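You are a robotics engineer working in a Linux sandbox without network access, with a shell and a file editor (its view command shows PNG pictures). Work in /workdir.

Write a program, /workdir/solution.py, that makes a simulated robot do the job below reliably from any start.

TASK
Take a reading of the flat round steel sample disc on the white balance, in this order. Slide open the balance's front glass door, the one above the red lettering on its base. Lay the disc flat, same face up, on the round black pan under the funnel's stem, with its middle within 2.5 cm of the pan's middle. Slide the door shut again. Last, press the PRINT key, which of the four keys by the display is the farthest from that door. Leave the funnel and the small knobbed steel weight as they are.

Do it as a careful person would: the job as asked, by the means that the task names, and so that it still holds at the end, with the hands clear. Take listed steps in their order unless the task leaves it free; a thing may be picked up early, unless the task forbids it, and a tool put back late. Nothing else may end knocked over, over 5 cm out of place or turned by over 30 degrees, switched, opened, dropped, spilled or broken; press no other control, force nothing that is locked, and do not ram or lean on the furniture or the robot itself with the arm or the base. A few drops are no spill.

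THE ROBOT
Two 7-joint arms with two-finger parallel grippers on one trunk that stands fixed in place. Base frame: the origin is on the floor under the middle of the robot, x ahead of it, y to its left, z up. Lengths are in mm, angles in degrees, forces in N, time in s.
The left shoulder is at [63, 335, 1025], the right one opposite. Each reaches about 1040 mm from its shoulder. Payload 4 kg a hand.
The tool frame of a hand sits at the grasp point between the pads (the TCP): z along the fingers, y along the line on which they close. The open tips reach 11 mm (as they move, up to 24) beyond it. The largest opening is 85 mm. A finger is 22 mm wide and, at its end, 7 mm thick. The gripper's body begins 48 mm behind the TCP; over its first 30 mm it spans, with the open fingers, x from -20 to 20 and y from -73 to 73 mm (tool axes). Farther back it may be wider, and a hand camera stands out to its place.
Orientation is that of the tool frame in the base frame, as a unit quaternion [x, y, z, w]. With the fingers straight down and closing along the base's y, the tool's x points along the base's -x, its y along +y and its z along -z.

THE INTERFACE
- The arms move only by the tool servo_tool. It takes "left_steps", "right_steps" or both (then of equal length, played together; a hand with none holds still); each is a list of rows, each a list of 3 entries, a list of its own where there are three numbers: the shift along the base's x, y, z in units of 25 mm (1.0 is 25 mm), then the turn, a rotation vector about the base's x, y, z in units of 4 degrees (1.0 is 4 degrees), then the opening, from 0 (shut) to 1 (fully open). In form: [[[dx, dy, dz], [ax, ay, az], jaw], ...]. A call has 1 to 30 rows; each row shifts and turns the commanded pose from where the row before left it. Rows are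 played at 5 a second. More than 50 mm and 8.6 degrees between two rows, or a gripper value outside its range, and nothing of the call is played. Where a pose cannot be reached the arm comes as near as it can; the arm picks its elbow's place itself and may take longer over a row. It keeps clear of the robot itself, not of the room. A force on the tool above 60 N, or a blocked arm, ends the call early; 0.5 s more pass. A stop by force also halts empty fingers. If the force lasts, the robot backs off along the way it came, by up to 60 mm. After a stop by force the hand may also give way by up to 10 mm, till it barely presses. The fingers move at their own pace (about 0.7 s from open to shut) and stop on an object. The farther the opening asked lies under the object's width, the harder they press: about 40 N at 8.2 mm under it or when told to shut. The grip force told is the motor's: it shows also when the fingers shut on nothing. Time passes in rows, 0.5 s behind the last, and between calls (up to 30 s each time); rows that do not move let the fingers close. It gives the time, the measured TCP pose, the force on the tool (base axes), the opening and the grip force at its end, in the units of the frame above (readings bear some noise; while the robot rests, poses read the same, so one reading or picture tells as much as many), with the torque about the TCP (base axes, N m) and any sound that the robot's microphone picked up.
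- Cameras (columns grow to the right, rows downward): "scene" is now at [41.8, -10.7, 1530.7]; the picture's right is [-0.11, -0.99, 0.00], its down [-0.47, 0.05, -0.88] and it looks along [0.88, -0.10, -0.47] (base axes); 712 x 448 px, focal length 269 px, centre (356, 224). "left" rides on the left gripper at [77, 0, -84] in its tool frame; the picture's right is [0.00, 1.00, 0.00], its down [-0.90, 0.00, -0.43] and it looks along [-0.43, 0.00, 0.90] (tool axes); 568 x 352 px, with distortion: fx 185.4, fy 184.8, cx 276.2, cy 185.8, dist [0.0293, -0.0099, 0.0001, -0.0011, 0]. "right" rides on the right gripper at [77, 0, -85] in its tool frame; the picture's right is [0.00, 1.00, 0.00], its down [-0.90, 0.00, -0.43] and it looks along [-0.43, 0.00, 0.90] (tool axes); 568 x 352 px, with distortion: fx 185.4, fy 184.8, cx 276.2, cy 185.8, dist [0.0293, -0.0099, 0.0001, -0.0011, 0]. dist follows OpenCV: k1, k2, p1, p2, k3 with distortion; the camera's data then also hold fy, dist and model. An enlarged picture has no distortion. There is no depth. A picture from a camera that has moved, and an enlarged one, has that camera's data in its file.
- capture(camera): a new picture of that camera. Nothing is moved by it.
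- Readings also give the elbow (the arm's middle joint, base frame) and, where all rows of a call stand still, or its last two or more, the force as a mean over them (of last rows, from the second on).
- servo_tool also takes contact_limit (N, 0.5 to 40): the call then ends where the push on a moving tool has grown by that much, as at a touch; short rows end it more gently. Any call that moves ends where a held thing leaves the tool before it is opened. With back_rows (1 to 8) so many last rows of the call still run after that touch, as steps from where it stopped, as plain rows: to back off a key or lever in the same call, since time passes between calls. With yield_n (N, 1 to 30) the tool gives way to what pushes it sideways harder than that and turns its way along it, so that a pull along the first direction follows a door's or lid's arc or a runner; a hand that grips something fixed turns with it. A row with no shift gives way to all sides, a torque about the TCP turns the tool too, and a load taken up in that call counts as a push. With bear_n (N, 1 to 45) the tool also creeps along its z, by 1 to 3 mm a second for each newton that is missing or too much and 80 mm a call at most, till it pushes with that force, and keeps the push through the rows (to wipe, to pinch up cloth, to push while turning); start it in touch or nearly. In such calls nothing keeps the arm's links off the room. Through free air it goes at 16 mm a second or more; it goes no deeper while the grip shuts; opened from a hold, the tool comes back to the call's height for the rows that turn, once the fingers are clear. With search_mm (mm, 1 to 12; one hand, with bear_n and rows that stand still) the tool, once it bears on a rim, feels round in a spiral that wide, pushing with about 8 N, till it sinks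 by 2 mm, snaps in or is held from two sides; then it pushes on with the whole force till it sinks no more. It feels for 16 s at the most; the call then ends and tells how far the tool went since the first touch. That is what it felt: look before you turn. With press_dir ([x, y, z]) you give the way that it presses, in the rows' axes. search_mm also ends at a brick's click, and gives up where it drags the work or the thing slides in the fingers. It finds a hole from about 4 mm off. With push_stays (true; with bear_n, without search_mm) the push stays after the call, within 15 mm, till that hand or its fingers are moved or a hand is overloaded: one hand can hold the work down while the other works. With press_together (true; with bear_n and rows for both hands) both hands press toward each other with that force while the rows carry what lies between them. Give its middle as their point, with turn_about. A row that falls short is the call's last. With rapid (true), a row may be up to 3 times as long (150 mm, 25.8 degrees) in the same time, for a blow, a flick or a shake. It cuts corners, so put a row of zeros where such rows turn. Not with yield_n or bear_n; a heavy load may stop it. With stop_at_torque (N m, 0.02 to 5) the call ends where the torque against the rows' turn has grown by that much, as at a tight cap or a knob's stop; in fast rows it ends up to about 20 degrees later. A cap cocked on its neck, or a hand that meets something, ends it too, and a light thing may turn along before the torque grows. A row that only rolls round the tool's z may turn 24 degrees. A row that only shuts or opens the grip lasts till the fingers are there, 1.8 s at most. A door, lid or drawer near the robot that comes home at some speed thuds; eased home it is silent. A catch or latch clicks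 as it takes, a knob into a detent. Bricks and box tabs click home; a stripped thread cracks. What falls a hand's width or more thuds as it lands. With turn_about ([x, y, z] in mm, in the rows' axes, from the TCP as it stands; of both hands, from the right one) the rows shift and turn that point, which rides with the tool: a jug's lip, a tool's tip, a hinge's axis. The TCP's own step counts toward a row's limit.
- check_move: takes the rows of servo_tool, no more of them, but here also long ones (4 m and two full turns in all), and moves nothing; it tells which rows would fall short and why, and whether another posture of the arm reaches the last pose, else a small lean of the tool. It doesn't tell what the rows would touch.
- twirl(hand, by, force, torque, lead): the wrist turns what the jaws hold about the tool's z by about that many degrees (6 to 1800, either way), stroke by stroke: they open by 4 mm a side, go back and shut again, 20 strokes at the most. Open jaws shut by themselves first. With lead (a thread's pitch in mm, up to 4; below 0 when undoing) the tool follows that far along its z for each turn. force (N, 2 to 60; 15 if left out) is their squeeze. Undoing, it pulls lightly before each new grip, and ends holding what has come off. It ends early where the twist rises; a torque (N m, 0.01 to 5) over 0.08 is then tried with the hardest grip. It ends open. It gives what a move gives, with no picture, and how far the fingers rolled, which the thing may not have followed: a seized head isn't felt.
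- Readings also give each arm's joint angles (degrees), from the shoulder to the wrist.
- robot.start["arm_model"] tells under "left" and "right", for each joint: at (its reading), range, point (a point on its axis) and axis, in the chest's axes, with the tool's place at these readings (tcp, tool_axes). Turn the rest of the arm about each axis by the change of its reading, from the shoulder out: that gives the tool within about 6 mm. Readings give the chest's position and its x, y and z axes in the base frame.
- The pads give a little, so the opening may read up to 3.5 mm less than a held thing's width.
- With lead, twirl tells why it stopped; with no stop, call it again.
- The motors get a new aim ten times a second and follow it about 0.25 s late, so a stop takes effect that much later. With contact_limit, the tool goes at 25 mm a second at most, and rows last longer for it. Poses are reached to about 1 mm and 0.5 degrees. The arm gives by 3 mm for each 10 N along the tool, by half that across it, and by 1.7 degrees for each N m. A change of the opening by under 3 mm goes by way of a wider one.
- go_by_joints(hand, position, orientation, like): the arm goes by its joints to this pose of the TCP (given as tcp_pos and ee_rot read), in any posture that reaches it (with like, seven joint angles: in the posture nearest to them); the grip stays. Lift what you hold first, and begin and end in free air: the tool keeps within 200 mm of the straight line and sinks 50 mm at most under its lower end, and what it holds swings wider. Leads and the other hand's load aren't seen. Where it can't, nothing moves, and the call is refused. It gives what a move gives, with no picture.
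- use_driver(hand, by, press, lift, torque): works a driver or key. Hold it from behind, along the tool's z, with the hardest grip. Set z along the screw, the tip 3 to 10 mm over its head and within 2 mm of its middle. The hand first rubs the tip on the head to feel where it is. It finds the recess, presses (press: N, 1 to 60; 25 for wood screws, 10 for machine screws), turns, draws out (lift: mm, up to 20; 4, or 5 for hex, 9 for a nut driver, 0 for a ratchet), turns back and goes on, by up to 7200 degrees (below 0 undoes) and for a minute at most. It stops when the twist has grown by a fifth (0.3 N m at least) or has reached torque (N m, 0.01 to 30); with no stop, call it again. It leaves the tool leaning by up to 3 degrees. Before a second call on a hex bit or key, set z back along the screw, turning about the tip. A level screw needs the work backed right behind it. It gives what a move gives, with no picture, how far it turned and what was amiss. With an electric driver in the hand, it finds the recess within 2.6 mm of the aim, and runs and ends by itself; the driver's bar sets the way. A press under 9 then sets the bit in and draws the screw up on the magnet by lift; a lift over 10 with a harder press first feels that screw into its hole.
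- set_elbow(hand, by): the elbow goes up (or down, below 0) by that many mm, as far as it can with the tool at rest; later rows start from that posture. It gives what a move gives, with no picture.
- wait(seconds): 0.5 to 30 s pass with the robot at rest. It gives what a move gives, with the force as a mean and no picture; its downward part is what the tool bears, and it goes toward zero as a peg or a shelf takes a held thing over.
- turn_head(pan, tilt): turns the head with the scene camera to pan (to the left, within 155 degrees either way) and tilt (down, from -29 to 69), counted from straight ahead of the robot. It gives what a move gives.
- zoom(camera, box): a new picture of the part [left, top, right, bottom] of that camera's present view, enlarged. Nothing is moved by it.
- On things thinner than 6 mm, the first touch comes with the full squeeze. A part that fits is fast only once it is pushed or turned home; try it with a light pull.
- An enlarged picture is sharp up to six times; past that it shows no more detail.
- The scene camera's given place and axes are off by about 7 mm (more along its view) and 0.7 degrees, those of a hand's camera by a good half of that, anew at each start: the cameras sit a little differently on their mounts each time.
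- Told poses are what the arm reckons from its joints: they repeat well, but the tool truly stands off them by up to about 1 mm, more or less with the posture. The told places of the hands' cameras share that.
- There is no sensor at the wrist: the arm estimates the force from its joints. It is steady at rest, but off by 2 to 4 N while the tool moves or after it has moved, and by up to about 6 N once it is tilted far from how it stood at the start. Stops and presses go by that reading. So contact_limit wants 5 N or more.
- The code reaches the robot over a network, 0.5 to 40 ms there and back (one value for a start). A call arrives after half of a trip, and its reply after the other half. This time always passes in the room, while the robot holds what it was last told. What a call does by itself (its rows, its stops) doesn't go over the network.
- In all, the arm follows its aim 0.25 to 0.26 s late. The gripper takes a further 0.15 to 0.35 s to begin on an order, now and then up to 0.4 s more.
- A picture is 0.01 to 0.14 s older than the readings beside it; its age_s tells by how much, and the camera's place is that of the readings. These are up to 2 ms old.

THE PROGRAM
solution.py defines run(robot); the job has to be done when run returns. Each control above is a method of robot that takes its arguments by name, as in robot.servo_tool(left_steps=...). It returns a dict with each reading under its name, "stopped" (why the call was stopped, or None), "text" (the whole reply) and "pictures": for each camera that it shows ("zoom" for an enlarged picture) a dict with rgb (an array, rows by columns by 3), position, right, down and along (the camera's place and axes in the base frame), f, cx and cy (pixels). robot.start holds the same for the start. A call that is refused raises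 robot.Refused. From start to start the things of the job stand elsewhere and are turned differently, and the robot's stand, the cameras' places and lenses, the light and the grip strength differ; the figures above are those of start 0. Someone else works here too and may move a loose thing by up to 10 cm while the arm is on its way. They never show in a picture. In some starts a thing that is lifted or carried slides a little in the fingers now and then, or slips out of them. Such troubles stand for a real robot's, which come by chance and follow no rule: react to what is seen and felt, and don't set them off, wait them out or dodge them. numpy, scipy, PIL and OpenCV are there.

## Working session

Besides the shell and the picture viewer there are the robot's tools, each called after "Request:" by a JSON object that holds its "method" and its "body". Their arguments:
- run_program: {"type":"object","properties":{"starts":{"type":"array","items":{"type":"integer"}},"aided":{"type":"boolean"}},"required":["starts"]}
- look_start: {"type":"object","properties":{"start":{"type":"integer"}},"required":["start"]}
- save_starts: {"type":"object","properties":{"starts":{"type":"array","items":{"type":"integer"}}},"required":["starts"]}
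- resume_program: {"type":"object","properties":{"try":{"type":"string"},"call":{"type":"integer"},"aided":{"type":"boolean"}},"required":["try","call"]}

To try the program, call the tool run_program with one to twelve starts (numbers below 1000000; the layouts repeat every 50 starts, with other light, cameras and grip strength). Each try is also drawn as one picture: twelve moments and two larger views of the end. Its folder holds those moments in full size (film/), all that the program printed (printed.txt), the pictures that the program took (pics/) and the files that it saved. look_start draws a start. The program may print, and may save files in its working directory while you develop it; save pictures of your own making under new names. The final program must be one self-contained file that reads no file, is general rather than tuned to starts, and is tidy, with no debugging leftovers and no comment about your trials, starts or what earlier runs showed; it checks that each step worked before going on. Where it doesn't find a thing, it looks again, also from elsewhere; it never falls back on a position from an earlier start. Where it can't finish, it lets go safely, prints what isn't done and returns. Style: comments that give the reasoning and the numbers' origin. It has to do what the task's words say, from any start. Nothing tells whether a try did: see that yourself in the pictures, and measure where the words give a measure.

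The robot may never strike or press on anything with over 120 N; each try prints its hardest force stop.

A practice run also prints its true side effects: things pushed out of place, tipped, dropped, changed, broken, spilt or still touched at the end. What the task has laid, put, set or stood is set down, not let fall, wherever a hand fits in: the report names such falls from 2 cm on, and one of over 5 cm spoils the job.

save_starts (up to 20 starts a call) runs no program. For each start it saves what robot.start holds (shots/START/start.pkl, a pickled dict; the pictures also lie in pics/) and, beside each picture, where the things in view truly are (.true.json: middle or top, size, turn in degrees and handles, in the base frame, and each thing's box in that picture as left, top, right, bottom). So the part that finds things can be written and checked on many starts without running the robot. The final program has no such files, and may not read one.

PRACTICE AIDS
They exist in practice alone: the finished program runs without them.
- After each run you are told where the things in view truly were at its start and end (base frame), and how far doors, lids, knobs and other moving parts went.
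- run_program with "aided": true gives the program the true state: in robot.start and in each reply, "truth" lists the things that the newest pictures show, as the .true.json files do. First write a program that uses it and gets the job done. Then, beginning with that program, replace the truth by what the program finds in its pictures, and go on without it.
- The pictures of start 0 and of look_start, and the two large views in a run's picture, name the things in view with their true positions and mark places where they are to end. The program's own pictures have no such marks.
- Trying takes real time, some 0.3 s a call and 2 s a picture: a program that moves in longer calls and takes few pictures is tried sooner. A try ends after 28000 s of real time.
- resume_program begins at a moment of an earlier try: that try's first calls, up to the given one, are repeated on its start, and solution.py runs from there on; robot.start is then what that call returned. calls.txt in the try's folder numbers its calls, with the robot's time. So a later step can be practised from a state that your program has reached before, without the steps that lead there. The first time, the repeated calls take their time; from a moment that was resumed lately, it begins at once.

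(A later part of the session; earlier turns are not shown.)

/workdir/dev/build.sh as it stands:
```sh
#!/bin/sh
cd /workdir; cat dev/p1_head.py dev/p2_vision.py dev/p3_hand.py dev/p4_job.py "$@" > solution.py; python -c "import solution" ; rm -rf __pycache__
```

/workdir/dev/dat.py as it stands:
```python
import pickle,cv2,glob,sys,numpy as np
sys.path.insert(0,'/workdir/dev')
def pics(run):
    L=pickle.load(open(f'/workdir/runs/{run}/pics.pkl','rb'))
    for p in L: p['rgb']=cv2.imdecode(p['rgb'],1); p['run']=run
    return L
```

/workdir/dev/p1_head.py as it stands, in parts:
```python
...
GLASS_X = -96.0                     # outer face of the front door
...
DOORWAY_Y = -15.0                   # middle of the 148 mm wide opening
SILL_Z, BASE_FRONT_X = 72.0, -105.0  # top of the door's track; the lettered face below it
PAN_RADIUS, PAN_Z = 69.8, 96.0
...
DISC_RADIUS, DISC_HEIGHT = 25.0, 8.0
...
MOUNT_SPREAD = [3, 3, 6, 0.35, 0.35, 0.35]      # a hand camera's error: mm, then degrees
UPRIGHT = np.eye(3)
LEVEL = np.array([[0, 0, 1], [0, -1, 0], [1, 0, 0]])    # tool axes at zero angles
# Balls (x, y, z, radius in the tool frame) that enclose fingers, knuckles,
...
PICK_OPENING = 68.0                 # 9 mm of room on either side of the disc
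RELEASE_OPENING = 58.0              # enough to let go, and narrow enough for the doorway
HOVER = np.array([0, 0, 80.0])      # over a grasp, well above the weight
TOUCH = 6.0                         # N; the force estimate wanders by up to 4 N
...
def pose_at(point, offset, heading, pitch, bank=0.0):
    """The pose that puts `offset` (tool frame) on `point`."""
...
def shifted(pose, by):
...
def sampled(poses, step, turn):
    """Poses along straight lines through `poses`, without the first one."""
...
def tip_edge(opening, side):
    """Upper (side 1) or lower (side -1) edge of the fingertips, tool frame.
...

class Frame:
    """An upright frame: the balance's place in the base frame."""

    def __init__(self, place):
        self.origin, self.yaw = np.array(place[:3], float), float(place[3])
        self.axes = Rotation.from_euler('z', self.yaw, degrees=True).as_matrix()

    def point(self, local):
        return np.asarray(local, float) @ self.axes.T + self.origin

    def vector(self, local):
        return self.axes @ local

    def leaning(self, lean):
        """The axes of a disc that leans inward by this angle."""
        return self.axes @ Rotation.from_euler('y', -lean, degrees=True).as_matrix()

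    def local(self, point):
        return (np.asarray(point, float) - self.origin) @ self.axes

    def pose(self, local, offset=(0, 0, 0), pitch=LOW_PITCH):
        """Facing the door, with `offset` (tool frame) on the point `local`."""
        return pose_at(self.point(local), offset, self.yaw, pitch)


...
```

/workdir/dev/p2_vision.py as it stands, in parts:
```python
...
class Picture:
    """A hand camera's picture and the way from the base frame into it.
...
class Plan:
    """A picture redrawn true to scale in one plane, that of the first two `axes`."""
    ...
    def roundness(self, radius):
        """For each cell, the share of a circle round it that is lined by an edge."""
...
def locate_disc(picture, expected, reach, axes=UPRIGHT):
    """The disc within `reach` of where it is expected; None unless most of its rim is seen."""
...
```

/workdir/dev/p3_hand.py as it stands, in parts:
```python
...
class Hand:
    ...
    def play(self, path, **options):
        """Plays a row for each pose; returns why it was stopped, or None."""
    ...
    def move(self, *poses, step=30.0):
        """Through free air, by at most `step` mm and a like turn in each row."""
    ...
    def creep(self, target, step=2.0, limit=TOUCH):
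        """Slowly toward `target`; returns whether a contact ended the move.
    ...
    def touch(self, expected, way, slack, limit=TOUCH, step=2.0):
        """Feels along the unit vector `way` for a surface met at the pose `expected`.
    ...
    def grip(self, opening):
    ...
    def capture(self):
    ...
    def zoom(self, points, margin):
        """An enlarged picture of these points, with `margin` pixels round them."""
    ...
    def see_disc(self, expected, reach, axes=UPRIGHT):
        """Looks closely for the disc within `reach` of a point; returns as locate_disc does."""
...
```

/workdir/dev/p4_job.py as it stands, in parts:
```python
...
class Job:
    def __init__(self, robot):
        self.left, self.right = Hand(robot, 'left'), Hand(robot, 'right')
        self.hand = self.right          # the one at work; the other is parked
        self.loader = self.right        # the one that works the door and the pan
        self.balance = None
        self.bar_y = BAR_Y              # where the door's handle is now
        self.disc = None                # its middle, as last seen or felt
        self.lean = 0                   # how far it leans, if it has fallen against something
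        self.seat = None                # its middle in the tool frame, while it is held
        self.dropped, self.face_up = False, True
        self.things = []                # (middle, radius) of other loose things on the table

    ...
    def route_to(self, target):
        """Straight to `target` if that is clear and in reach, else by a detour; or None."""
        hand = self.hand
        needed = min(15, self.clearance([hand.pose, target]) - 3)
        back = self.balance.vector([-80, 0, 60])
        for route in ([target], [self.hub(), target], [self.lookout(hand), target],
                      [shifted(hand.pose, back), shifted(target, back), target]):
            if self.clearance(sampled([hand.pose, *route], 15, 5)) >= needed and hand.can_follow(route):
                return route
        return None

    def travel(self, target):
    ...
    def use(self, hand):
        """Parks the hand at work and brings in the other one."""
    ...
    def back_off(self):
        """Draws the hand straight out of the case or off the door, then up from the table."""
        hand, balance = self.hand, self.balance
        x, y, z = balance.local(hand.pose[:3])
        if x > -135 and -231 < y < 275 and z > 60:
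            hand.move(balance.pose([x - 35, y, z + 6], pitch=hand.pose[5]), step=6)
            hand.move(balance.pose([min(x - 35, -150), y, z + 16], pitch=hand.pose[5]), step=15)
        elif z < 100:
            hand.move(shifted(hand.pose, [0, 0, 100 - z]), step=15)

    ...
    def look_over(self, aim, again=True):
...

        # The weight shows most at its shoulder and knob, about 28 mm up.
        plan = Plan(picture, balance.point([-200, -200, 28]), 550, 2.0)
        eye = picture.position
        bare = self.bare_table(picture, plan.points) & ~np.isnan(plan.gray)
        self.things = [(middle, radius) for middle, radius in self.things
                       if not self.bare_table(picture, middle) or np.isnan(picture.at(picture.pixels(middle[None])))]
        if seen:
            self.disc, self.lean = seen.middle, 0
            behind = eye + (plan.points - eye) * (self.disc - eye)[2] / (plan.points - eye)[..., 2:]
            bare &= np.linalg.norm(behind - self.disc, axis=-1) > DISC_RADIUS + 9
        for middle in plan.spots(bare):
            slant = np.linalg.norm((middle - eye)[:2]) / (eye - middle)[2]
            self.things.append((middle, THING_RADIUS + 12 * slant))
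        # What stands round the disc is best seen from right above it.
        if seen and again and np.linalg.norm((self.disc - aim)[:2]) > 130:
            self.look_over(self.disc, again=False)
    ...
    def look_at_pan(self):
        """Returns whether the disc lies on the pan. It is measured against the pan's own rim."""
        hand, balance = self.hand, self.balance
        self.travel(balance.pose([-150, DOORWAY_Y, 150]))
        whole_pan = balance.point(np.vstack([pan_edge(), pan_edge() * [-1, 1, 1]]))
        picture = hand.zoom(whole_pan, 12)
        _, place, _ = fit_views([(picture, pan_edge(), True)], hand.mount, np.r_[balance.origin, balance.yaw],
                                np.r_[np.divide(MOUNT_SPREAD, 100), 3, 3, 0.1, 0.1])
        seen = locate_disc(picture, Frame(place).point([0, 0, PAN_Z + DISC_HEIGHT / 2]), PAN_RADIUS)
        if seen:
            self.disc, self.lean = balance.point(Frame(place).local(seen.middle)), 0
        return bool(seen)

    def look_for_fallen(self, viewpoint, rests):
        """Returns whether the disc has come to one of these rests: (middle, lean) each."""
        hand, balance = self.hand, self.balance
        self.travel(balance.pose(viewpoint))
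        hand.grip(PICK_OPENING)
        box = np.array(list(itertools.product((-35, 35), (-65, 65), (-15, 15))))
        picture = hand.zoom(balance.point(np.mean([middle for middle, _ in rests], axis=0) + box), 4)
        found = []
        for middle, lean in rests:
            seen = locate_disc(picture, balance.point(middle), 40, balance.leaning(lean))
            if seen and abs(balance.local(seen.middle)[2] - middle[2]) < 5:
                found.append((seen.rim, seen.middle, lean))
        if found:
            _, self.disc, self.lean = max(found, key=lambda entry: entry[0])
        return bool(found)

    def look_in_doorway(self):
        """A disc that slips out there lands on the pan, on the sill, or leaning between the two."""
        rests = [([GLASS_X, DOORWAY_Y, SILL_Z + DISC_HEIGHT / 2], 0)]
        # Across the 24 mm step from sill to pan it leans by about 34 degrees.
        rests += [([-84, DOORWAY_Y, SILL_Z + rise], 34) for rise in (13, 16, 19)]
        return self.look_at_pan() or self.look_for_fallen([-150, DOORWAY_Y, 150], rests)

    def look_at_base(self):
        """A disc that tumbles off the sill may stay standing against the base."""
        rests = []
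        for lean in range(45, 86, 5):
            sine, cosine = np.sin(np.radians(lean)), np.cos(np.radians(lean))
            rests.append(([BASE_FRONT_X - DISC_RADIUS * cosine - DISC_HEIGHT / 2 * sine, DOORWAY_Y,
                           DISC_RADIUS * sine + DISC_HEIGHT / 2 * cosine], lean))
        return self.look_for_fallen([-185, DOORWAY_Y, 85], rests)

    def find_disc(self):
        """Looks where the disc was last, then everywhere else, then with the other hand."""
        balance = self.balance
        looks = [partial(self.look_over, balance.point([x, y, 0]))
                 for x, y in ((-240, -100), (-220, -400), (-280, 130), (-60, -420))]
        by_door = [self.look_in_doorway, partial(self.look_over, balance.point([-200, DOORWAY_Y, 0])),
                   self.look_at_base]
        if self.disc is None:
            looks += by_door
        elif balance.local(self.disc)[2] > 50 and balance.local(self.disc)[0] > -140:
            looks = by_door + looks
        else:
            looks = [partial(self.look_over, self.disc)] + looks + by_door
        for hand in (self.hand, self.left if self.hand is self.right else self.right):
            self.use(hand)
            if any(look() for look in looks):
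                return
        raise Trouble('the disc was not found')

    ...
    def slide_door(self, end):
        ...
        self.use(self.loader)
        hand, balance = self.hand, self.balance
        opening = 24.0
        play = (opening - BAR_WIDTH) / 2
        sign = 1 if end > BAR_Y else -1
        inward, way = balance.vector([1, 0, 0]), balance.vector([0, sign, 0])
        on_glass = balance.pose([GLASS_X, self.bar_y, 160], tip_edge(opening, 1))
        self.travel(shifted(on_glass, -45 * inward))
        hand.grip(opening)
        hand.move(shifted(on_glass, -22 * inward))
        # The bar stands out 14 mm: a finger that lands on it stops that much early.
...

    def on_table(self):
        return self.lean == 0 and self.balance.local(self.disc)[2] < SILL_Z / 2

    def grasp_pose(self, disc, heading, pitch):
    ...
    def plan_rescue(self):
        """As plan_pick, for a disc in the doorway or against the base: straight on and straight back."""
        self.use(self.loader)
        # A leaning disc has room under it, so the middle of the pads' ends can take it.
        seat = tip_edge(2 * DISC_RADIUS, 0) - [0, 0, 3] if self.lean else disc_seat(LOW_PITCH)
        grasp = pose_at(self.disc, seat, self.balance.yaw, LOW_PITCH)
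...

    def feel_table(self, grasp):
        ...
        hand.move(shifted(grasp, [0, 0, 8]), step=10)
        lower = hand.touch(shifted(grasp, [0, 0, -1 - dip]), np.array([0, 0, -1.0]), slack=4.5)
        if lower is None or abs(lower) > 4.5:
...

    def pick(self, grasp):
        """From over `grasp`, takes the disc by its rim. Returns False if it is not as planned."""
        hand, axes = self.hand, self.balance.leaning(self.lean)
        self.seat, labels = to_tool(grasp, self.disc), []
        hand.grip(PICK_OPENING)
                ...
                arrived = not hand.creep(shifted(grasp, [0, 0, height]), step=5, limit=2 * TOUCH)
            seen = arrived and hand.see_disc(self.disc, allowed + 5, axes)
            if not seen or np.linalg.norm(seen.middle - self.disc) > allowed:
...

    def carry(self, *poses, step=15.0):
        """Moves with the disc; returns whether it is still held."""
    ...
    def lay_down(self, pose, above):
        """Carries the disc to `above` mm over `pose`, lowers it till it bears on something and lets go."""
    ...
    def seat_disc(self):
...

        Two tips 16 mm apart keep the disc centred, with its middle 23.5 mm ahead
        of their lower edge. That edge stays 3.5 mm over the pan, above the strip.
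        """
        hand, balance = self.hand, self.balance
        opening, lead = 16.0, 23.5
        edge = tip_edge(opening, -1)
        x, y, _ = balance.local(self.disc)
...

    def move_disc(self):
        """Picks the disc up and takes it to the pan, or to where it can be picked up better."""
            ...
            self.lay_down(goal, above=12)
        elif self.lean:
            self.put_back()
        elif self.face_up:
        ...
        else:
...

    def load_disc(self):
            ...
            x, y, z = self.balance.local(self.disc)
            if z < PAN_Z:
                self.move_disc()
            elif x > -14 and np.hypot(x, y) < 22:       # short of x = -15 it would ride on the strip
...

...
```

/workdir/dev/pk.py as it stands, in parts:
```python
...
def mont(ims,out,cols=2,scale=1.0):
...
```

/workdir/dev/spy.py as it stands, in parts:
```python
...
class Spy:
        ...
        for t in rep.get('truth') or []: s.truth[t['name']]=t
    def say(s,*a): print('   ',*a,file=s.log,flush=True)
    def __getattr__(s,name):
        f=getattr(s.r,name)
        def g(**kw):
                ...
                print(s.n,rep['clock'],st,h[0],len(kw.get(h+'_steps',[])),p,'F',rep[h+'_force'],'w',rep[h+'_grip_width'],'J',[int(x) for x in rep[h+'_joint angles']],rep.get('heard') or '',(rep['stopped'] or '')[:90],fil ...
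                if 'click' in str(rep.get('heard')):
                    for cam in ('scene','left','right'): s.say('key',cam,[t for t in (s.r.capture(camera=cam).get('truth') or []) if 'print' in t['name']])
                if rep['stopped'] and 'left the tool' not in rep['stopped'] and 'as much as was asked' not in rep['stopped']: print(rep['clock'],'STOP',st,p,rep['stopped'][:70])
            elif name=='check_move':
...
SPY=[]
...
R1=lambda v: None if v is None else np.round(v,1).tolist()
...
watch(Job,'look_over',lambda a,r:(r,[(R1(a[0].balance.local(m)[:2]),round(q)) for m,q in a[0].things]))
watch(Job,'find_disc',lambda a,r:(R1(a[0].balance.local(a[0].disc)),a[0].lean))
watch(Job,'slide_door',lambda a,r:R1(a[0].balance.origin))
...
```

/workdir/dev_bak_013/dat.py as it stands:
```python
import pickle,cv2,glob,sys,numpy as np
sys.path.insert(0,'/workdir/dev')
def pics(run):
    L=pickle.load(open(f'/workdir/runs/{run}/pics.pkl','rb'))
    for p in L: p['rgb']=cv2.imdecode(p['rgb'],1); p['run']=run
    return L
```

Request:
{"method": "run_program", "body": {"starts": [38,36,44,18], "aided": true}}

```text
start 38: the program ran to its end; ended at 306 s after 267 calls; force stops 0; side effects: none; picture: runs/014_start38/film.png
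truly, at the start (base frame, mm): balance front door middle [642.0, 70.0, 1099.0], slid to 0.0 (shut 0.0, open 160.0); steel sample disc middle [383.0, 174.0, 914.0], turned -4.0 degrees; middle of the weighing pan top [725.0, 66.0, 1006.0], turned -90.0 degrees; steel check weight middle [480.0, -86.0, 930.0], turned -90.0 degrees; red stop button middle [537.0, 505.0, 1117.0], slid to 0.0 (shut 0.0, open 5.0); analytical balance cord middle [578.0, 302.0, 919.0]; balance power key middle [677.0, -105.0, 959.0], slid to -0.0 (shut 0.0, open 2.0); analytical balance plug middle [595.0, 370.0, 922.0], turned -90.0 degrees; balance tare key middle [717.0, -105.0, 959.0], slid to -0.0 (shut 0.0, open 2.0); balance data plug middle [692.0, 224.0, 941.0], turned -90.0 degrees
truly, at the end (base frame, mm): balance front door middle [642.0, 70.0, 1099.0], slid to 0.0 (shut 0.0, open 160.0); steel sample disc middle [727.0, 64.0, 1010.0], turned -111.0 degrees; middle of the weighing pan top [725.0, 66.0, 1006.0], turned -90.0 degrees; balance print key middle [797.0, -105.0, 959.0], slid to -0.0 (shut 0.0, open 2.0); balance power key middle [677.0, -105.0, 959.0], slid to -0.0 (shut 0.0, open 2.0); balance tare key middle [717.0, -105.0, 959.0], slid to -0.0 (shut 0.0, open 2.0); balance calibrate key middle [757.0, -105.0, 959.0], slid to -0.0 (shut 0.0, open 2.0); steel check weight middle [480.0, -86.0, 930.0], turned -90.0 degrees; sample number dial middle [495.0, 597.0, 1050.0], turned to 0.0 degrees (shut 0.0, open 180.0); analytical balance middle [737.0, 42.0, 1072.0], turned -90.0 degrees; red stop button middle [537.0, 505.0, 1117.0], slid to 0.0 (shut 0.0, open 5.0); weighing pan middle [737.0, 79.0, 998.0], slid to 0.2 (shut 0.0, open 3.0); control pendant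 plug middle [375.0, 550.0, 922.0], turned -90.0 degrees; control pendant cord middle [397.0, 532.0, 919.0]; balance far door middle [834.0, 66.0, 1089.0], slid to 0.0 (shut 0.0, open 160.0); balance data plug middle [692.0, 224.0, 941.0], turned -90.0 degrees
truly, parts that move: balance front door slides from 0 (shut) to 160 (open) mm: 0 at the start, 0 to 160 on the way, 0 at the end; red stop button slides from 0 (shut) to 5 (open) mm: 0 at the start, 0 to 0 on the way, 0 at the end; balance power key slides from 0 (shut) to 2 (open) mm: -0 at the start, -0 to -0 on the way, -0 at the end; balance tare key slides from 0 (shut) to 2 (open) mm: -0 at the start, -0 to -0 on the way, -0 at the end; sample number dial turns from 0 (shut) to 180 (open) degrees: 0 at the start, 0 to 0 on the way, 0 at the end; balance print key slides from 0 (shut) to 2 (open) mm: -0 at the start, -0 to -0 on the way, -0 at the end; balance calibrate key slides from 0 (shut) to 2 (open) mm: -0 at the start, -0 to -0 on the way, -0 at the end; weighing pan slides from 0 (shut) to 3 (open) mm: 0 at the start, 0 to 0.3 on the way, 0.2 at the end
drop -87 ([-103.0, -18.0, 75.0], 0)
drop -74 ([-84.0, -18.0, 88.0], 34)
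drop -127 ([-150.0, -17.0, 3.0], 180)
The disc slipped out of the fingers.
turn
Done.

start 36: the program ran to its end; ended at 364 s after 308 calls; force stops 0; side effects: sample disc tipped; sample disc was dropped, not set down; sample disc doesn't lie flat; steel sample disc was let fall 9 cm into its place; picture: runs/014_start36/film.png
truly, at the start (base frame, mm): balance front door middle [792.0, 120.0, 1099.0], slid to 0.0 (shut 0.0, open 160.0); steel sample disc middle [578.0, -184.0, 914.0], turned 134.0 degrees; middle of the weighing pan top [875.0, 116.0, 1006.0], turned -90.0 degrees
truly, at the end (base frame, mm): balance front door middle [792.0, 280.0, 1099.0], slid to 159.9 (shut 0.0, open 160.0); steel sample disc middle [766.0, 119.0, 934.0], turned 85.0 degrees; middle of the weighing pan top [875.0, 116.0, 1006.0], turned -90.0 degrees; balance print key middle [947.0, -55.0, 959.0], slid to -0.0 (shut 0.0, open 2.0); weighing pan middle [887.0, 129.0, 998.0], slid to 0.0 (shut 0.0, open 3.0); analytical balance middle [887.0, 92.0, 1072.0], turned -90.0 degrees; balance power key middle [827.0, -55.0, 959.0], slid to -0.0 (shut 0.0, open 2.0); balance data plug middle [842.0, 274.0, 941.0], turned -90.0 degrees; analytical balance cord middle [728.0, 352.0, 919.0]; balance tare key middle [867.0, -55.0, 959.0], slid to -0.0 (shut 0.0, open 2.0); balance far door middle [984.0, 116.0, 1089.0], slid to 0.0 (shut 0.0, open 160.0); balance calibrate key middle [907.0, -55.0, 959.0], slid to -0.0 (shut 0.0, open 2.0); analytical balance plug middle [745.0, 420.0, 922.0], turned -90.0 degrees; grey data lead middle [846.0, 406.0, 920.0]; red stop button middle [687.0, 555.0, 1117.0], slid to 0.0 (shut 0.0, open 5.0)
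truly, parts that move: balance front door slides from 0 (shut) to 160 (open) mm: 0 at the start, 0 to 160 on the way, 159.9 at the end; sample number dial turns from 0 (shut) to 180 (open) degrees: 0 at the start, 0 to 0 on the way, 0 at the end; red stop button slides from 0 (shut) to 5 (open) mm: 0 at the start, 0 to 0 on the way, 0 at the end; balance print key slides from 0 (shut) to 2 (open) mm: -0 at the start, -0 to -0 on the way, -0 at the end; balance power key slides from 0 (shut) to 2 (open) mm: -0 at the start, -0 to -0 on the way, -0 at the end; balance tare key slides from 0 (shut) to 2 (open) mm: -0 at the start, -0 to -0 on the way, -0 at the end; balance calibrate key slides from 0 (shut) to 2 (open) mm: -0 at the start, -0 to -0 on the way, -0 at the end; weighing pan slides from 0 (shut) to 3 (open) mm: 0 at the start, 0 to 0.1 on the way, 0 at the end
drop -114 ([-159.0, -34.0, 4.0], 180)
turn
drop -76 ([-84.0, -17.0, 90.0], 34)
drop -90 ([-120.0, -11.0, 25.0], 103)
Could not lay the disc on the pan: no grasp reaches the disc.
Could not lay the disc on the pan: no grasp reaches the disc.
Could not lay the disc on the pan: no grasp reaches the disc.
Not done: lay the disc on the pan, shut the door, press PRINT.

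start 44: the program ran to its end; ended at 320 s after 272 calls; force stops 0; side effects: none; picture: runs/014_start44/film.png
truly, at the start (base frame, mm): balance front door middle [492.0, 120.0, 1099.0], slid to 0.0 (shut 0.0, open 160.0); steel sample disc middle [214.0, 14.0, 914.0], turned -75.0 degrees; middle of the weighing pan top [575.0, 116.0, 1006.0], turned -90.0 degrees; balance print key middle [647.0, -55.0, 959.0], slid to -0.0 (shut 0.0, open 2.0); balance power key middle [527.0, -55.0, 959.0], slid to -0.0 (shut 0.0, open 2.0); balance tare key middle [567.0, -55.0, 959.0], slid to -0.0 (shut 0.0, open 2.0); weighing pan middle [587.0, 129.0, 998.0], slid to 0.0 (shut 0.0, open 3.0); analytical balance middle [587.0, 92.0, 1072.0], turned -90.0 degrees; balance calibrate key middle [607.0, -55.0, 959.0], slid to -0.0 (shut 0.0, open 2.0); balance data plug middle [542.0, 274.0, 941.0], turned -90.0 degrees; analytical balance cord middle [428.0, 352.0, 919.0]; balance far door middle [684.0, 117.0, 1089.0], slid to 0.0 (shut 0.0, open 160.0); steel check weight middle [330.0, -334.0, 930.0], turned -90.0 degrees; analytical balance plug middle [445.0, 420.0, 922.0], turned -90.0 degrees; red stop button middle [387.0, 555.0, 1117.0], slid to 0.0 (shut 0.0, open 5.0); grey data lead middle [546.0, 406.0, 920.0]
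truly, at the end (base frame, mm): balance front door middle [492.0, 120.0, 1099.0], slid to 0.0 (shut 0.0, open 160.0); steel sample disc middle [576.0, 115.0, 1010.0], turned -80.0 degrees; middle of the weighing pan top [575.0, 116.0, 1006.0], turned -90.0 degrees; balance calibrate key middle [607.0, -55.0, 959.0], slid to -0.0 (shut 0.0, open 2.0); analytical balance middle [587.0, 92.0, 1072.0], turned -90.0 degrees; weighing pan middle [587.0, 129.0, 998.0], slid to 0.2 (shut 0.0, open 3.0); acrylic cabinet door middle [558.0, -682.0, 1163.0], turned to 0.0 degrees (shut 0.0, open 100.0); steel check weight middle [330.0, -334.0, 930.0], turned -90.0 degrees; balance far door middle [684.0, 117.0, 1089.0], slid to 0.0 (shut 0.0, open 160.0); glass vial middle [760.0, -178.0, 942.0], turned -90.0 degrees; glass vial middle [760.0, -206.0, 942.0], turned -53.0 degrees; glass vial middle [759.0, -235.0, 942.0], turned -16.0 degrees; glass vial middle [793.0, -178.0, 942.0], turned 21.0 degrees; glass vial middle [792.0, -207.0, 942.0], turned 58.0 degrees; glass vial middle [792.0, -235.0, 942.0], turned 95.0 degrees; glass vial middle [825.0, -179.0, 942.0], turned 132.0 degrees
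truly, parts that move: balance front door slides from 0 (shut) to 160 (open) mm: 0 at the start, 0 to 160 on the way, 0 at the end; balance print key slides from 0 (shut) to 2 (open) mm: -0 at the start, -0 to 1.5 on the way, 1.5 at the end; balance power key slides from 0 (shut) to 2 (open) mm: -0 at the start, -0 to -0 on the way, -0 at the end; balance tare key slides from 0 (shut) to 2 (open) mm: -0 at the start, -0 to -0 on the way, -0 at the end; weighing pan slides from 0 (shut) to 3 (open) mm: 0 at the start, 0 to 0.3 on the way, 0.2 at the end; balance calibrate key slides from 0 (shut) to 2 (open) mm: -0 at the start, -0 to -0 on the way, -0 at the end; balance far door slides from 0 (shut) to 160 (open) mm: 0 at the start, 0 to 0 on the way, 0 at the end; red stop button slides from 0 (shut) to 5 (open) mm: 0 at the start, 0 to 0 on the way, 0 at the end
drop -124 ([-146.0, -23.0, 4.0], 180)
turn
drop -71 ([-83.0, -20.0, 89.0], 34)
drop -99 ([-96.0, -17.0, 76.0], 0)
Done.

start 18: the program ran to its end; ended at 280 s after 225 calls; force stops 0; side effects: none; picture: runs/014_start18/film.png
truly, at the start (base frame, mm): balance front door middle [492.0, 120.0, 1099.0], slid to 0.0 (shut 0.0, open 160.0); steel sample disc middle [425.0, 22.0, 914.0], turned -20.0 degrees; middle of the weighing pan top [575.0, 116.0, 1006.0], turned -90.0 degrees; balance print key middle [647.0, -55.0, 959.0], slid to -0.0 (shut 0.0, open 2.0); steel check weight middle [330.0, -48.0, 930.0], turned -90.0 degrees; balance power key middle [527.0, -55.0, 959.0], slid to -0.0 (shut 0.0, open 2.0); weighing pan middle [587.0, 129.0, 998.0], slid to 0.0 (shut 0.0, open 3.0); analytical balance middle [587.0, 92.0, 1072.0], turned -90.0 degrees; balance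 tare key middle [567.0, -55.0, 959.0], slid to -0.0 (shut 0.0, open 2.0); analytical balance cord middle [428.0, 352.0, 919.0]; balance data plug middle [542.0, 274.0, 941.0], turned -90.0 degrees; balance calibrate key middle [607.0, -55.0, 959.0], slid to -0.0 (shut 0.0, open 2.0); balance far door middle [684.0, 117.0, 1089.0], slid to 0.0 (shut 0.0, open 160.0); analytical balance plug middle [445.0, 420.0, 922.0], turned -90.0 degrees; red stop button middle [387.0, 555.0, 1117.0], slid to 0.0 (shut 0.0, open 5.0); grey data lead middle [546.0, 406.0, 920.0]
truly, at the end (base frame, mm): balance front door middle [492.0, 120.0, 1099.0], slid to 0.0 (shut 0.0, open 160.0); steel sample disc middle [577.0, 113.0, 1010.0], turned 9.0 degrees; middle of the weighing pan top [575.0, 116.0, 1006.0], turned -90.0 degrees; steel check weight middle [330.0, -48.0, 930.0], turned -90.0 degrees; balance calibrate key middle [607.0, -55.0, 959.0], slid to -0.0 (shut 0.0, open 2.0); analytical balance middle [587.0, 92.0, 1072.0], turned -90.0 degrees; weighing pan middle [587.0, 129.0, 998.0], slid to 0.2 (shut 0.0, open 3.0); acrylic cabinet door middle [558.0, -682.0, 1163.0], turned to 0.0 degrees (shut 0.0, open 100.0); balance far door middle [684.0, 117.0, 1089.0], slid to 0.0 (shut 0.0, open 160.0); glass vial middle [760.0, -178.0, 942.0], turned -90.0 degrees; glass vial middle [760.0, -206.0, 942.0], turned -53.0 degrees; glass vial middle [759.0, -235.0, 942.0], turned -16.0 degrees; glass vial middle [793.0, -178.0, 942.0], turned 21.0 degrees; glass vial middle [792.0, -207.0, 942.0], turned 58.0 degrees; glass vial middle [792.0, -235.0, 942.0], turned 95.0 degrees; glass vial middle [825.0, -179.0, 942.0], turned 132.0 degrees
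truly, parts that move: balance front door slides from 0 (shut) to 160 (open) mm: 0 at the start, 0 to 160 on the way, 0 at the end; balance print key slides from 0 (shut) to 2 (open) mm: -0 at the start, -0 to -0 on the way, -0 at the end; balance power key slides from 0 (shut) to 2 (open) mm: -0 at the start, -0 to -0 on the way, -0 at the end; weighing pan slides from 0 (shut) to 3 (open) mm: 0 at the start, 0 to 0.3 on the way, 0.2 at the end; balance tare key slides from 0 (shut) to 2 (open) mm: -0 at the start, -0 to -0 on the way, -0 at the end; balance calibrate key slides from 0 (shut) to 2 (open) mm: -0 at the start, -0 to -0 on the way, -0 at the end; balance far door slides from 0 (shut) to 160 (open) mm: 0 at the start, 0 to 0 on the way, 0 at the end; red stop button slides from 0 (shut) to 5 (open) mm: 0 at the start, 0 to 0 on the way, 0 at the end
drop -86 ([-145.0, 11.0, 5.0], 4)
drop -90 ([-216.0, -11.0, 6.0], 178)
turn
The disc slipped out of the fingers.
Done.
```

```bash
cd /workdir
grep -h "key " runs/014_*/log.txt | cut -c1-200; grep -n "put/grip" runs/014_start36/log.txt | tail -1 | cut -c1-60; n=$(grep -n "put/grip" runs/014_start36/log.txt | tail -1 | cut -d: -f1); sed -n "$((n+1)),$((n+60))p" runs/014_start36/log.txt | grep -v "locate_disc None" | cut -c1-150 | head -34; grep -h -A7 "turn_over/carry" runs/014_start44/log.txt | cut -c1-170 | head -14
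```

```text
    key scene []
    key left []
    key right []
    key scene []
    key left []
    key right []
    key scene [{'name': 'balance print key', 'centre': [647.0, -55.0, 958.0], 'handles': [[647.0, -55.0, 960.0]], 'moves': 'slides', 'axis': [0.0, 0.28, -0.96], 'now': 1.5, 'shut_open': [0.0, 2.0]}]
    key left [{'name': 'balance print key', 'centre': [647.0, -55.0, 958.0], 'handles': [[647.0, -55.0, 960.0]], 'moves': 'slides', 'axis': [0.0, 0.28, -0.96], 'now': 1.5, 'shut_open': [0.0, 2.0]}]
    key right []
211:179 223.9 move_disc/put/grip r 1 [-99.9, -15.9, 127.4] F
180 capture move_disc/put/capture ([766.0, 119.0, 934.0], 103)
181 225.6 load_disc/back_off/move r 6 [-135.5, -15.4, 133.5] F [-0.9, -0.3, 2.5] w 62.0 J [51, 48, 9, 65, 72, 37, -98]  
182 226.5 load_disc/back_off/move r 2 [-150.7, -15.1, 142.8] F [-1.0, 0.9, 1.9] w 62.0 J [52, 46, 9, 67, 72, 38, -98]  
184 227.2 look_at_pan/travel/move r 1 [-150.2, -14.8, 150.5] F [-1.3, 2.9, 3.9] w 62.0 J [52, 46, 8, 67, 71, 39, -97]  
185 zoom look_in_doorway/look_at_pan/zoom ([766.0, 119.0, 934.0], 103)
    fit_views ([-3.2, 2.6, -0.1, -0.0, -0.2, 0.4], [886.4, 128.6, 909.0, 0.2], 0.87)
187 228.0 look_for_fallen/travel/move r 1 [-150.1, -14.9, 150.1] F [-1.5, 0.9, 3.1] w 62.0 J [52, 46, 8, 67, 71, 39, -97]  
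188 229.1 look_in_doorway/look_for_fallen/grip r 1 [-150.1, -14.9, 150.1] F [-1.5, 1.5, 2.9] w 68.0 J [52, 46, 8, 67, 71, 39, -97]  
189 zoom look_in_doorway/look_for_fallen/zoom ([766.0, 119.0, 934.0], 103)
191 231.8 find_disc/look_over/move r 9 [-369.3, -64.0, 237.1] F [0.1, 1.3, 1.9] w 68.0 J [45, 26, -13, 62, 31, 75, -59]  
192 232.9 find_disc/look_over/grip r 1 [-369.3, -63.9, 237.1] F [0.3, -0.4, 1.9] w 85.1 J [45, 26, -13, 62, 31, 75, -59]  
193 capture find_disc/look_over/capture ([766.0, 119.0, 934.0], 103)
    look_over (False, [([-250.9, -515.9], 29), ([-180.8, 201.9], 24), ([-264.8, -461.8], 27)])
195 236.9 look_for_fallen/travel/move r 9 [-185.8, -14.1, 84.1] F [-1.7, 0.0, 2.2] w 85.1 J [57, 48, 13, 77, 81, 37, -115]  
196 238.1 look_at_base/look_for_fallen/grip r 1 [-185.7, -15.2, 84.1] F [-2.8, 0.4, 3.2] w 68.0 J [57, 48, 13, 77, 81, 36, -115]  
197 zoom look_at_base/look_for_fallen/zoom ([766.0, 119.0, 934.0], 103)
199 240.9 find_disc/look_over/move r 10 [-408.8, -100.0, 237.8] F [0.4, 0.9, 0.1] w 68.0 J [45, 18, -12, 74, 30, 71, -61]  
200 242.2 find_disc/look_over/grip r 1 [-408.5, -100.0, 237.0] F [0.4, 0.4, 2.2] w 85.1 J [45, 18, -12, 74, 29, 71, -61]  
201 capture find_disc/look_over/capture ([766.0, 119.0, 934.0], 103)
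    look_over (False, [([-248.9, -515.9], 28), ([-151.5, -26.1], 21), ([-184.9, 198.0], 25), ([-64.8, 201.6], 28), ([-139.0, 147.8], 25)])
203 247.2 find_disc/look_over/move r 11 [-321.3, -399.2, 272.8] F [-0.9, -0.5, 1.3] w 85.1 J [5, 16, -3, 63, 2, 84, -8]  
204 248.6 find_disc/look_over/grip r 1 [-321.3, -399.3, 272.8] F [0.5, 1.0, 0.0] w 85.1 J [5, 16, -3, 63, 2, 84, -8]  
205 capture find_disc/look_over/capture ([766.0, 119.0, 934.0], 103)
    look_over (False, [([-184.9, 198.0], 25), ([-64.8, 201.6], 28), ([-139.0, 147.8], 25), ([-139.6, -50.2], 25), ([-258.9, -497.8], 15)])
207 253.4 find_disc/look_over/move r 13 [-449.5, -63.9, 237.2] F [-1.4, -0.4, 1.9] w 85.1 J [51, 19, -13, 72, 32, 76, -68]  
208 254.1 find_disc/look_over/grip r 1 [-449.4, -64.2, 237.4] F [-0.2, -0.5, 2.4] w 85.1 J [51, 19, -13, 72, 32, 75, -68]  
209 capture find_disc/look_over/capture ([766.0, 119.0, 934.0], 103)
    look_over (False, [([-139.0, 147.8], 25), ([-139.6, -50.2], 25), ([-246.9, -517.9], 30), ([-66.8, 201.6], 29), ([-155.5, -24.1], 22), ([-62.6, 277
211 259.0 find_disc/look_over/move r 14 [-228.8, -420.0, 237.8] F [-0.1, 0.1, 1.3] w 85.1 J [0, 18, -7, 73, 5, 58, -7]  
212 259.7 find_disc/look_over/grip r 1 [-228.8, -420.1, 237.7] F [-1.0, 0.3, 1.0] w 85.1 J [0, 18, -7, 73, 5, 58, -7]  
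213 capture find_disc/look_over/capture ([766.0, 119.0, 934.0], 103)
214 zoom look_over/see_disc/zoom ([766.0, 119.0, 934.0], 103)
    look_over (False, [([-139.0, 147.8], 25), ([-246.9, -517.9], 30), ([-66.8, 201.6], 29), ([-62.6, 277.6], 31), ([-188.9, 200.0], 25), ([-133.6, -56
216 264.1 use/travel/move r 11 [-518.1, -319.9, 280.2] F [-0.2, 0.2, 2.9] w 85.1 J [6, -26, -26, 114, 17, 49, -41]  
112 126.8 turn_over/carry/move r 3 [-175.8, -15.2, 79.2] F [-3.1, 1.6, -1.2] w 49.9 J [74, 37, -9, 103, 82, 70, -136]  
113 128.9 turn_over/carry/move r 8 [-230.7, -117.5, 74.9] F [-2.4, 2.7, -1.2] w 49.9 J [77, 28, -12, 124, 82, 72, -150]  
114 135.4 turn_over/carry/move r 30 [-230.4, -118.4, 75.1] F [0.5, 1.9, -0.1] w 49.9 J [24, 20, -19, 96, -10, 58, -104]  
115 137.9 turn_over/carry/move r 10 [-229.8, -117.7, 74.8] F [0.9, 1.7, 0.5] w 49.9 J [0, 16, -28, 120, -55, 37, -72]  
116 138.8 lay_down/carry/move r 2 [-230.2, -118.6, 39.7] F [1.3, 2.4, 1.1] w 49.9 J [-2, 22, -32, 123, -60, 31, -64]  
117 140.9 turn_over/lay_down/creep r 8 [-230.1, -118.3, 29.1] F [1.7, 2.6, 1.3] w 49.9 J [-2, 23, -33, 124, -62, 29, -61]  
118 142.1 turn_over/lay_down/grip r 1 [-230.1, -118.3, 29.1] F [1.5, 2.6, 2.2] w 58.3 J [-2, 23, -33, 124, -62, 29, -61]  
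119 143.2 turn/turn_over/move r 3 [-230.5, -118.8, 88.8] F [1.0, 2.6, 1.5] w 58.3 J [-1, 15, -29, 119, -53, 39, -75]  
120 149.8 turn/turn_over/move r 30 [-230.3, -117.9, 73.7] F [-3.3, 2.8, 0.4] w 58.3 J [76, 28, -13, 124, 82, 72, -150]  
121 150.7 load_disc/back_off/move r 2 [-230.6, -118.2, 99.1] F [-3.1, 2.9, -0.8] w 58.3 J [76, 25, -14, 123, 80, 72, -145]  
123 153.3 find_disc/look_over/move r 9 [-257.4, -100.2, 289.3] F [0.7, 1.8, 0.7] w 58.3 J [42, 21, -18, 52, 6, 106, -57]  
```

```bash
cd /workdir; python - <<'E'
import sys; sys.path.insert(0,'dev')
from dat import *; from pk import *
exec(open('dev/p1_head.py').read()+open('dev/p2_vision.py').read())
L=pics('014_start36')
S=[p for p in L if 'look_at_base' in p['tag']]
print([(p['call'],p['cam']) for p in S])
mont([p['rgb'] for p in S[:2]],'pics/v.png',2,1.0)
for q in S[:2]:
  B=Frame(q['place']); pic=Picture(q,q['mount']); d=q['truth']['steel sample disc']; print(B.local(d['centre']))
  for lean in (65,70,75,80,85):
    row=[]
    for dx in (0,-2,-4,-6,-8,-10):
        sine, cosine = np.sin(np.radians(lean)), np.cos(np.radians(lean))
        m=[BASE_FRONT_X+dx - DISC_RADIUS * cosine - DISC_HEIGHT / 2 * sine, DOORWAY_Y,DISC_RADIUS * sine + DISC_HEIGHT / 2 * cosine]
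        ax=B.leaning(lean); plan=Plan(pic,B.point(m)+ax[:,2]*4,68,0.5,ax); r=plan.roundness(24.6); b=np.unravel_index(r.argmax(),r.shape)
        row.append((round(float(r[b]),2),B.local(plan.points[b]-ax[:,2]*4).round().astype(int).tolist()))
    print(lean,*[f'{a}{b[::2]}' for a,b in row])
E
n=$(grep -n "find_disc (" runs/014_start36/log.txt | tail -3 | head -1 | cut -d: -f1); sed -n "$((n-5)),$((n+2))p" runs/014_start36/log.txt | cut -c1-180
```

```text
[(197, 'right'), (241, 'left')]
[-120.48690042  -10.75316669   25.02852378]
65 0.46[-121, 21] 0.45[-119, 30] 0.46[-120, 31] 0.46[-122, 32] 0.46[-123, 34] 0.47[-126, 31]
70 0.46[-118, 24] 0.45[-119, 25] 0.43[-119, 31] 0.42[-120, 33] 0.42[-122, 34] 0.42[-123, 36]
75 0.46[-116, 23] 0.46[-118, 24] 0.45[-119, 26] 0.44[-121, 28] 0.43[-122, 30] 0.4[-123, 33]
80 0.43[-115, 13] 0.42[-117, 16] 0.42[-117, 25] 0.43[-119, 27] 0.42[-121, 29] 0.42[-122, 31]
85 0.39[-111, 23] 0.4[-114, 10] 0.41[-116, 13] 0.4[-118, 17] 0.39[-120, 20] 0.38[-121, 31]
[-120.48690042  -10.75316669   25.02852378]
65 0.46[-121, 21] 0.45[-122, 23] 0.46[-123, 25] 0.46[-124, 27] 0.45[-126, 28] 0.45[-127, 30]
70 0.49[-118, 23] 0.48[-119, 24] 0.46[-121, 26] 0.43[-122, 28] 0.41[-125, 26] 0.41[-126, 29]
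75 0.46[-116, 21] 0.46[-118, 23] 0.46[-119, 25] 0.45[-121, 27] 0.44[-122, 30] 0.42[-124, 31]
80 0.43[-115, 13] 0.44[-117, 16] 0.43[-119, 18] 0.42[-120, 21] 0.42[-121, 28] 0.42[-122, 30]
85 0.41[-112, 21] 0.39[-115, 9] 0.41[-116, 12] 0.41[-118, 15] 0.4[-120, 19] 0.38[-122, 21]
259 capture look_over/look_over/capture ([766.0, 119.0, 934.0], 103)
260 zoom look_over/see_disc/zoom ([766.0, 119.0, 934.0], 103)
    locate_disc None
    look_over (False, [([-66.8, 201.6], 29), ([-62.6, 277.6], 31), ([-174.8, 215.9], 18), ([-256.9, -503.8], 30), ([-256.7, -443.8], 28), ([-174.8, 205.9], 21)])
    look_over (True, [([-66.8, 201.6], 29), ([-62.6, 277.6], 31), ([-174.8, 215.9], 18), ([-256.9, -503.8], 30), ([-256.7, -443.8], 28), ([-174.8, 205.9], 21)])
    find_disc ([-112.0, -15.8, 4.0], 0)
262 319.9 find_disc/look_over/move l 1 [-280.9, -14.5, 236.4] F [-1.2, 3.6, 2.0] w 85.1 J [32, 18, 5, 73, 13, 61, -31]  
263 320.6 find_disc/look_over/grip l 1 [-281.0, -14.5, 236.4] F [-1.3, 3.7, 2.0] w 85.1 J [32, 18, 5, 73, 13, 61, -31]  
```

View /workdir/pics/v.png

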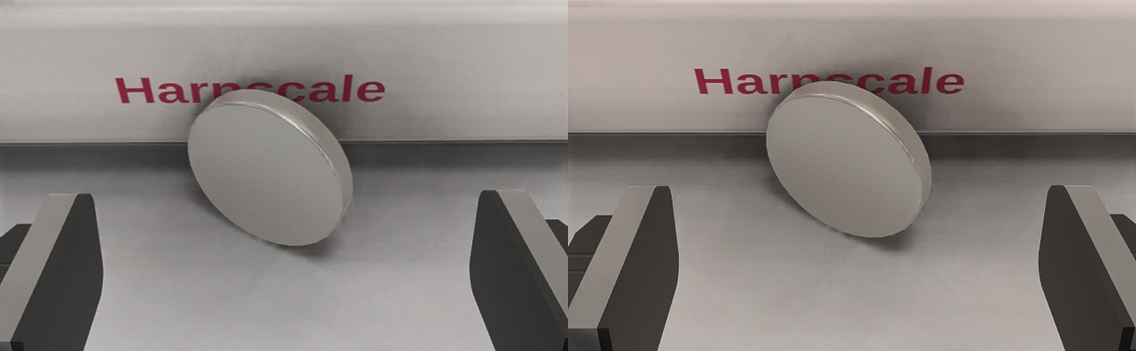

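```bash
cd /workdir; python - <<'E'
def between(s,a,b,new):
    i=s.index(a); j=s.index(b,i); return s[:i]+new+s[j:]
def rep(s,a,b):
    assert a in s,a
    return s.replace(a,b)
s=open('dev/p1_head.py').read()
s=between(s,"    def leaning(self, lean):","    def local(self, point):","")
s=rep(s,"class Frame:\n",'''def leaning(lean, turn=0):
    """The axes of a disc that leans inward, in the balance's frame; x runs up its face."""
    return Rotation.from_euler('ZY', [turn, -lean], degrees=True).as_matrix()


class Frame:
''')
open('dev/p1_head.py','w').write(s)
s=open('dev/p4_job.py').read()
s=rep(s,"        self.lean = 0                   # how far it leans, if it has fallen against something\n",
        "        self.axes = UPRIGHT             # its axes; it leans only after a fall\n")
s=rep(s,"self.disc, self.lean = seen.middle, 0","self.disc, self.axes = seen.middle, UPRIGHT")
s=rep(s,"self.disc, self.lean = balance.point(Frame(place).local(seen.middle)), 0","self.disc, self.axes = balance.point(Frame(place).local(seen.middle)), UPRIGHT")
s=between(s,"    def look_for_fallen","    def find_disc",'''    def look_for_fallen(self, viewpoint, rests):
        """Returns whether the disc has come to one of these rests: (x, z, axes) each."""
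        hand, balance = self.hand, self.balance
        self.travel(balance.pose(viewpoint))
        hand.grip(PICK_OPENING)
        x, z, _ = rests[0]
        corners = list(itertools.product((x - 30, x + 35), (DOORWAY_Y - 75, DOORWAY_Y + 75), (z - 15, z + 25)))
        picture = hand.zoom(balance.point(corners), 4)
        found = []
        for (x, z, axes), aside in itertools.product(rests, (-40, -20, 0, 20, 40)):
            seen = locate_disc(picture, balance.point([x, DOORWAY_Y + aside, z]), 13, balance.axes @ axes)
            if seen and abs(balance.local(seen.middle)[2] - z) < 5:
                found.append((seen.rim, seen.middle, balance.axes @ axes))
        if found:
            _, self.disc, self.axes = max(found, key=lambda entry: entry[0])
        return bool(found)

    def look_in_doorway(self):
        """A disc that slips out there lands on the pan, on the sill, or leaning between the two."""
        rests = [(GLASS_X, SILL_Z + DISC_HEIGHT / 2, UPRIGHT)]
        # Across the 24 mm step from sill to pan it leans by about 34 degrees.
        rests += [(-84, SILL_Z + rise, leaning(34)) for rise in (13, 16, 19)]
        return self.look_at_pan() or self.look_for_fallen([-150, DOORWAY_Y, 150], rests)

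    def look_at_base(self):
        """A disc that tumbles off the sill may stay standing against the base."""
        rests = []
        for lean, turn in itertools.product(range(50, 86, 7), range(-30, 31, 10)):
            normal = np.abs(leaning(lean, turn)[:, 2])
            half_size = DISC_RADIUS * np.sqrt(1 - normal ** 2) + DISC_HEIGHT / 2 * normal
            rests.append((BASE_FRONT_X - half_size[0], half_size[2], leaning(lean, turn)))
        return self.look_for_fallen([-185, DOORWAY_Y, 85], rests)

''')
s=rep(s,'''    def on_table(self):
        return self.lean == 0 and self.balance.local(self.disc)[2] < SILL_Z / 2
''','''    def leans(self):
        return self.axes[2, 2] < 0.99

    def on_table(self):
        return self.balance.local(self.disc)[2] < SILL_Z / 2
''')
s=rep(s,"As plan_pick, for a disc in the doorway or against the base: straight on and straight back.","As plan_pick, for a disc in the doorway: straight on and straight back.")
s=rep(s,"if self.lean else","if self.leans() else")
s=rep(s,"        elif self.lean:\n","        elif self.leans():\n")
s=rep(s,"hand, axes = self.hand, self.balance.leaning(self.lean)\n        self.seat","hand = self.hand\n        self.seat")
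s=rep(s,"hand.see_disc(self.disc, allowed + 5, axes)","hand.see_disc(self.disc, allowed + 5, self.axes)")
s=rep(s,"    def move_disc(self):",'''    def topple(self):
        """Tips a disc that stands against the base outward by its top edge, like a book off a shelf."""
        self.use(self.loader)
        hand, balance = self.hand, self.balance
        # Nearly level, so that the upper edge of the tips stays off the base.
        top = self.disc + DISC_RADIUS * self.axes[:, 0] + balance.vector([-1, 0, 0])
        on_top = pose_at(top, tip_edge(PUSH_OPENING, -1), balance.yaw, 12)
        self.travel(shifted(on_top, balance.vector([-50, 0, 40])))
        hand.grip(PUSH_OPENING)
        hand.move(shifted(on_top, [0, 0, 12]), step=10)
        hand.touch(on_top, DOWN, slack=5, limit=5)
        pressing = shifted(hand.pose, 3 * DOWN)
        hand.play(sampled([hand.pose, pressing, shifted(pressing, balance.vector([-50, 0, 0]))], 4, 2),
                  contact_limit=3 * TOUCH)

    def move_disc(self):''')
s=rep(s,"            if z < PAN_Z:\n                self.move_disc()","            if self.leans() and self.on_table():\n                self.topple()\n            elif z < PAN_Z:\n                self.move_disc()")
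s=rep(s,"np.array([0, 0, -1.0]), slack=4.5","DOWN, slack=4.5")
s=rep(s,'''        Two tips 16 mm apart keep the disc centred, with its middle 23.5 mm ahead
        of their lower edge. That edge stays 3.5 mm over the pan, above the strip.''','''        Their lower edge stays 3.5 mm over the pan, above the strip.''')
s=rep(s,'''        opening, lead = 16.0, 23.5
        edge = tip_edge(opening, -1)''','''        lead = np.sqrt(DISC_RADIUS ** 2 - (PUSH_OPENING / 2) ** 2)      # from the tips to its middle
        edge = tip_edge(PUSH_OPENING, -1)''')
s=rep(s,"        hand.grip(opening)\n        y = np.clip","        hand.grip(PUSH_OPENING)\n        y = np.clip")
s=rep(s,"if x > -135 and -231 < y < 275 and z > 60:","if x > -135 and -231 < y < 275 and z > SILL_Z:")
open('dev/p4_job.py','w').write(s)
s=open('dev/p1_head.py').read()
s=rep(s,"HOVER = np","PUSH_OPENING = 16.0                 # two tips this far apart keep a rim centred between them\nHOVER = np")
s=rep(s,"UPRIGHT = np.eye(3)\n","UPRIGHT, DOWN = np.eye(3), np.array([0, 0, -1.0])\n")
open('dev/p1_head.py','w').write(s)
s=open('dev/spy.py').read()
s=rep(s,",a[0].lean))",",R1(a[0].axes[:,2]*100)))")
s=rep(s,"    def say(s,*a): print(","    def say(s,*a):\n        if a[-1] is not None: print(")
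s=between(s,"                if 'click' in","                if rep['stopped'] and","")
open('dev/spy.py','w').write(s)
E
cat > dev/stand.py <<'E'

# ---- DEV harness: first stands the disc against the base, several times
import random
_put=Job.put_on_pan
def put(self):
    hand,balance=self.hand,self.balance
    if not hasattr(self,'n'): self.n=0; self.rnd=random.Random(int(abs(hand.first_pose[0]*1000))+1)
    self.n+=1
    if self.n>3: return _put(self)
    spot=balance.point([-220,-40,4])
    pose=self.grasp_pose(spot,0,25); self.carry(shifted(pose,[0,0,15])); self.lay_down(pose,10); self.back_off(); self.find_disc()
    g=self.grasp_pose(self.disc,0,85); self.travel(shifted(g,HOVER))
    if not self.pick(g): return
    turn=self.rnd.uniform(-14,14); y=self.rnd.uniform(-45,15); x=-119-abs(turn)*0.6-self.rnd.uniform(0,4)
    end=pose_at(balance.point([x,y,25.5]),self.seat,turn,14)
    if not self.carry(shifted(hand.pose,[0,0,60]),shifted(end,[-70,0,40]),shifted(end,[-5,0,6])): return
    hand.creep(end,step=1.5); hand.grip(60); hand.move(shifted(hand.pose,[-50,0,30]))
    self.dropped=True; self.disc=balance.point([-100,-15,100])
    hand.capture(); d=SPY[0].pics[-1]['truth'].get('steel sample disc')
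    print('stood',round(turn),d and (balance.local(d['centre']).round().tolist(),d['tilt']))
Job.put_on_pan=put
_turn=Job.turn_over
def turn(self):
    print('turn'); _turn(self)
Job.turn_over=turn
_top=Job.topple
def top(self):
    print('seen',R1(self.balance.local(self.disc))); _top(self); self.hand.capture(); d=SPY[0].pics[-1]['truth'].get('steel sample disc')
    print('toppled',d and (self.balance.local(d['centre']).round().tolist(),d['tilt']))
Job.topple=top
E
dev/build.sh dev/spy.py dev/stand.py
python - <<'E'
import sys,time; sys.path.insert(0,'/workdir/dev')
from dat import *
exec(open('/workdir/dev/p1_head.py').read()+open('/workdir/dev/p2_vision.py').read())
for q in [p for p in pics('014_start36') if 'look_at_base' in p['tag']][:2]:
    B=Frame(q['place']); pic=Picture(q,q['mount']); t=time.time(); f=[]
    for lean,turn,aside in itertools.product(range(50,86,7),range(-30,31,10),(-40,-20,0,20,40)):
        n=np.abs(leaning(lean,turn)[:,2]); h=25*np.sqrt(1-n**2)+4*n
        s=locate_disc(pic,B.point([-105-h[0],-15+aside,h[2]]),13,B.axes@leaning(lean,turn))
        if s and abs(B.local(s.middle)[2]-h[2])<5: f.append((round(float(s.rim),2),lean,turn,B.local(s.middle).round(1).tolist()))
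    print(sorted(f)[-3:],time.time()-t)
E
```

```text
[(0.81, 78, -30, [-119.9, -10.8, 22.8]), (0.84, 64, -30, [-120.9, -12.1, 26.5]), (0.84, 71, -30, [-120.7, -10.9, 24.0])] 3.353970527648926
[(0.83, 64, -20, [-120.6, -11.7, 24.2]), (0.83, 71, -30, [-120.9, -10.8, 23.0]), (0.85, 64, -30, [-121.2, -11.9, 25.6])] 3.06378436088562
```

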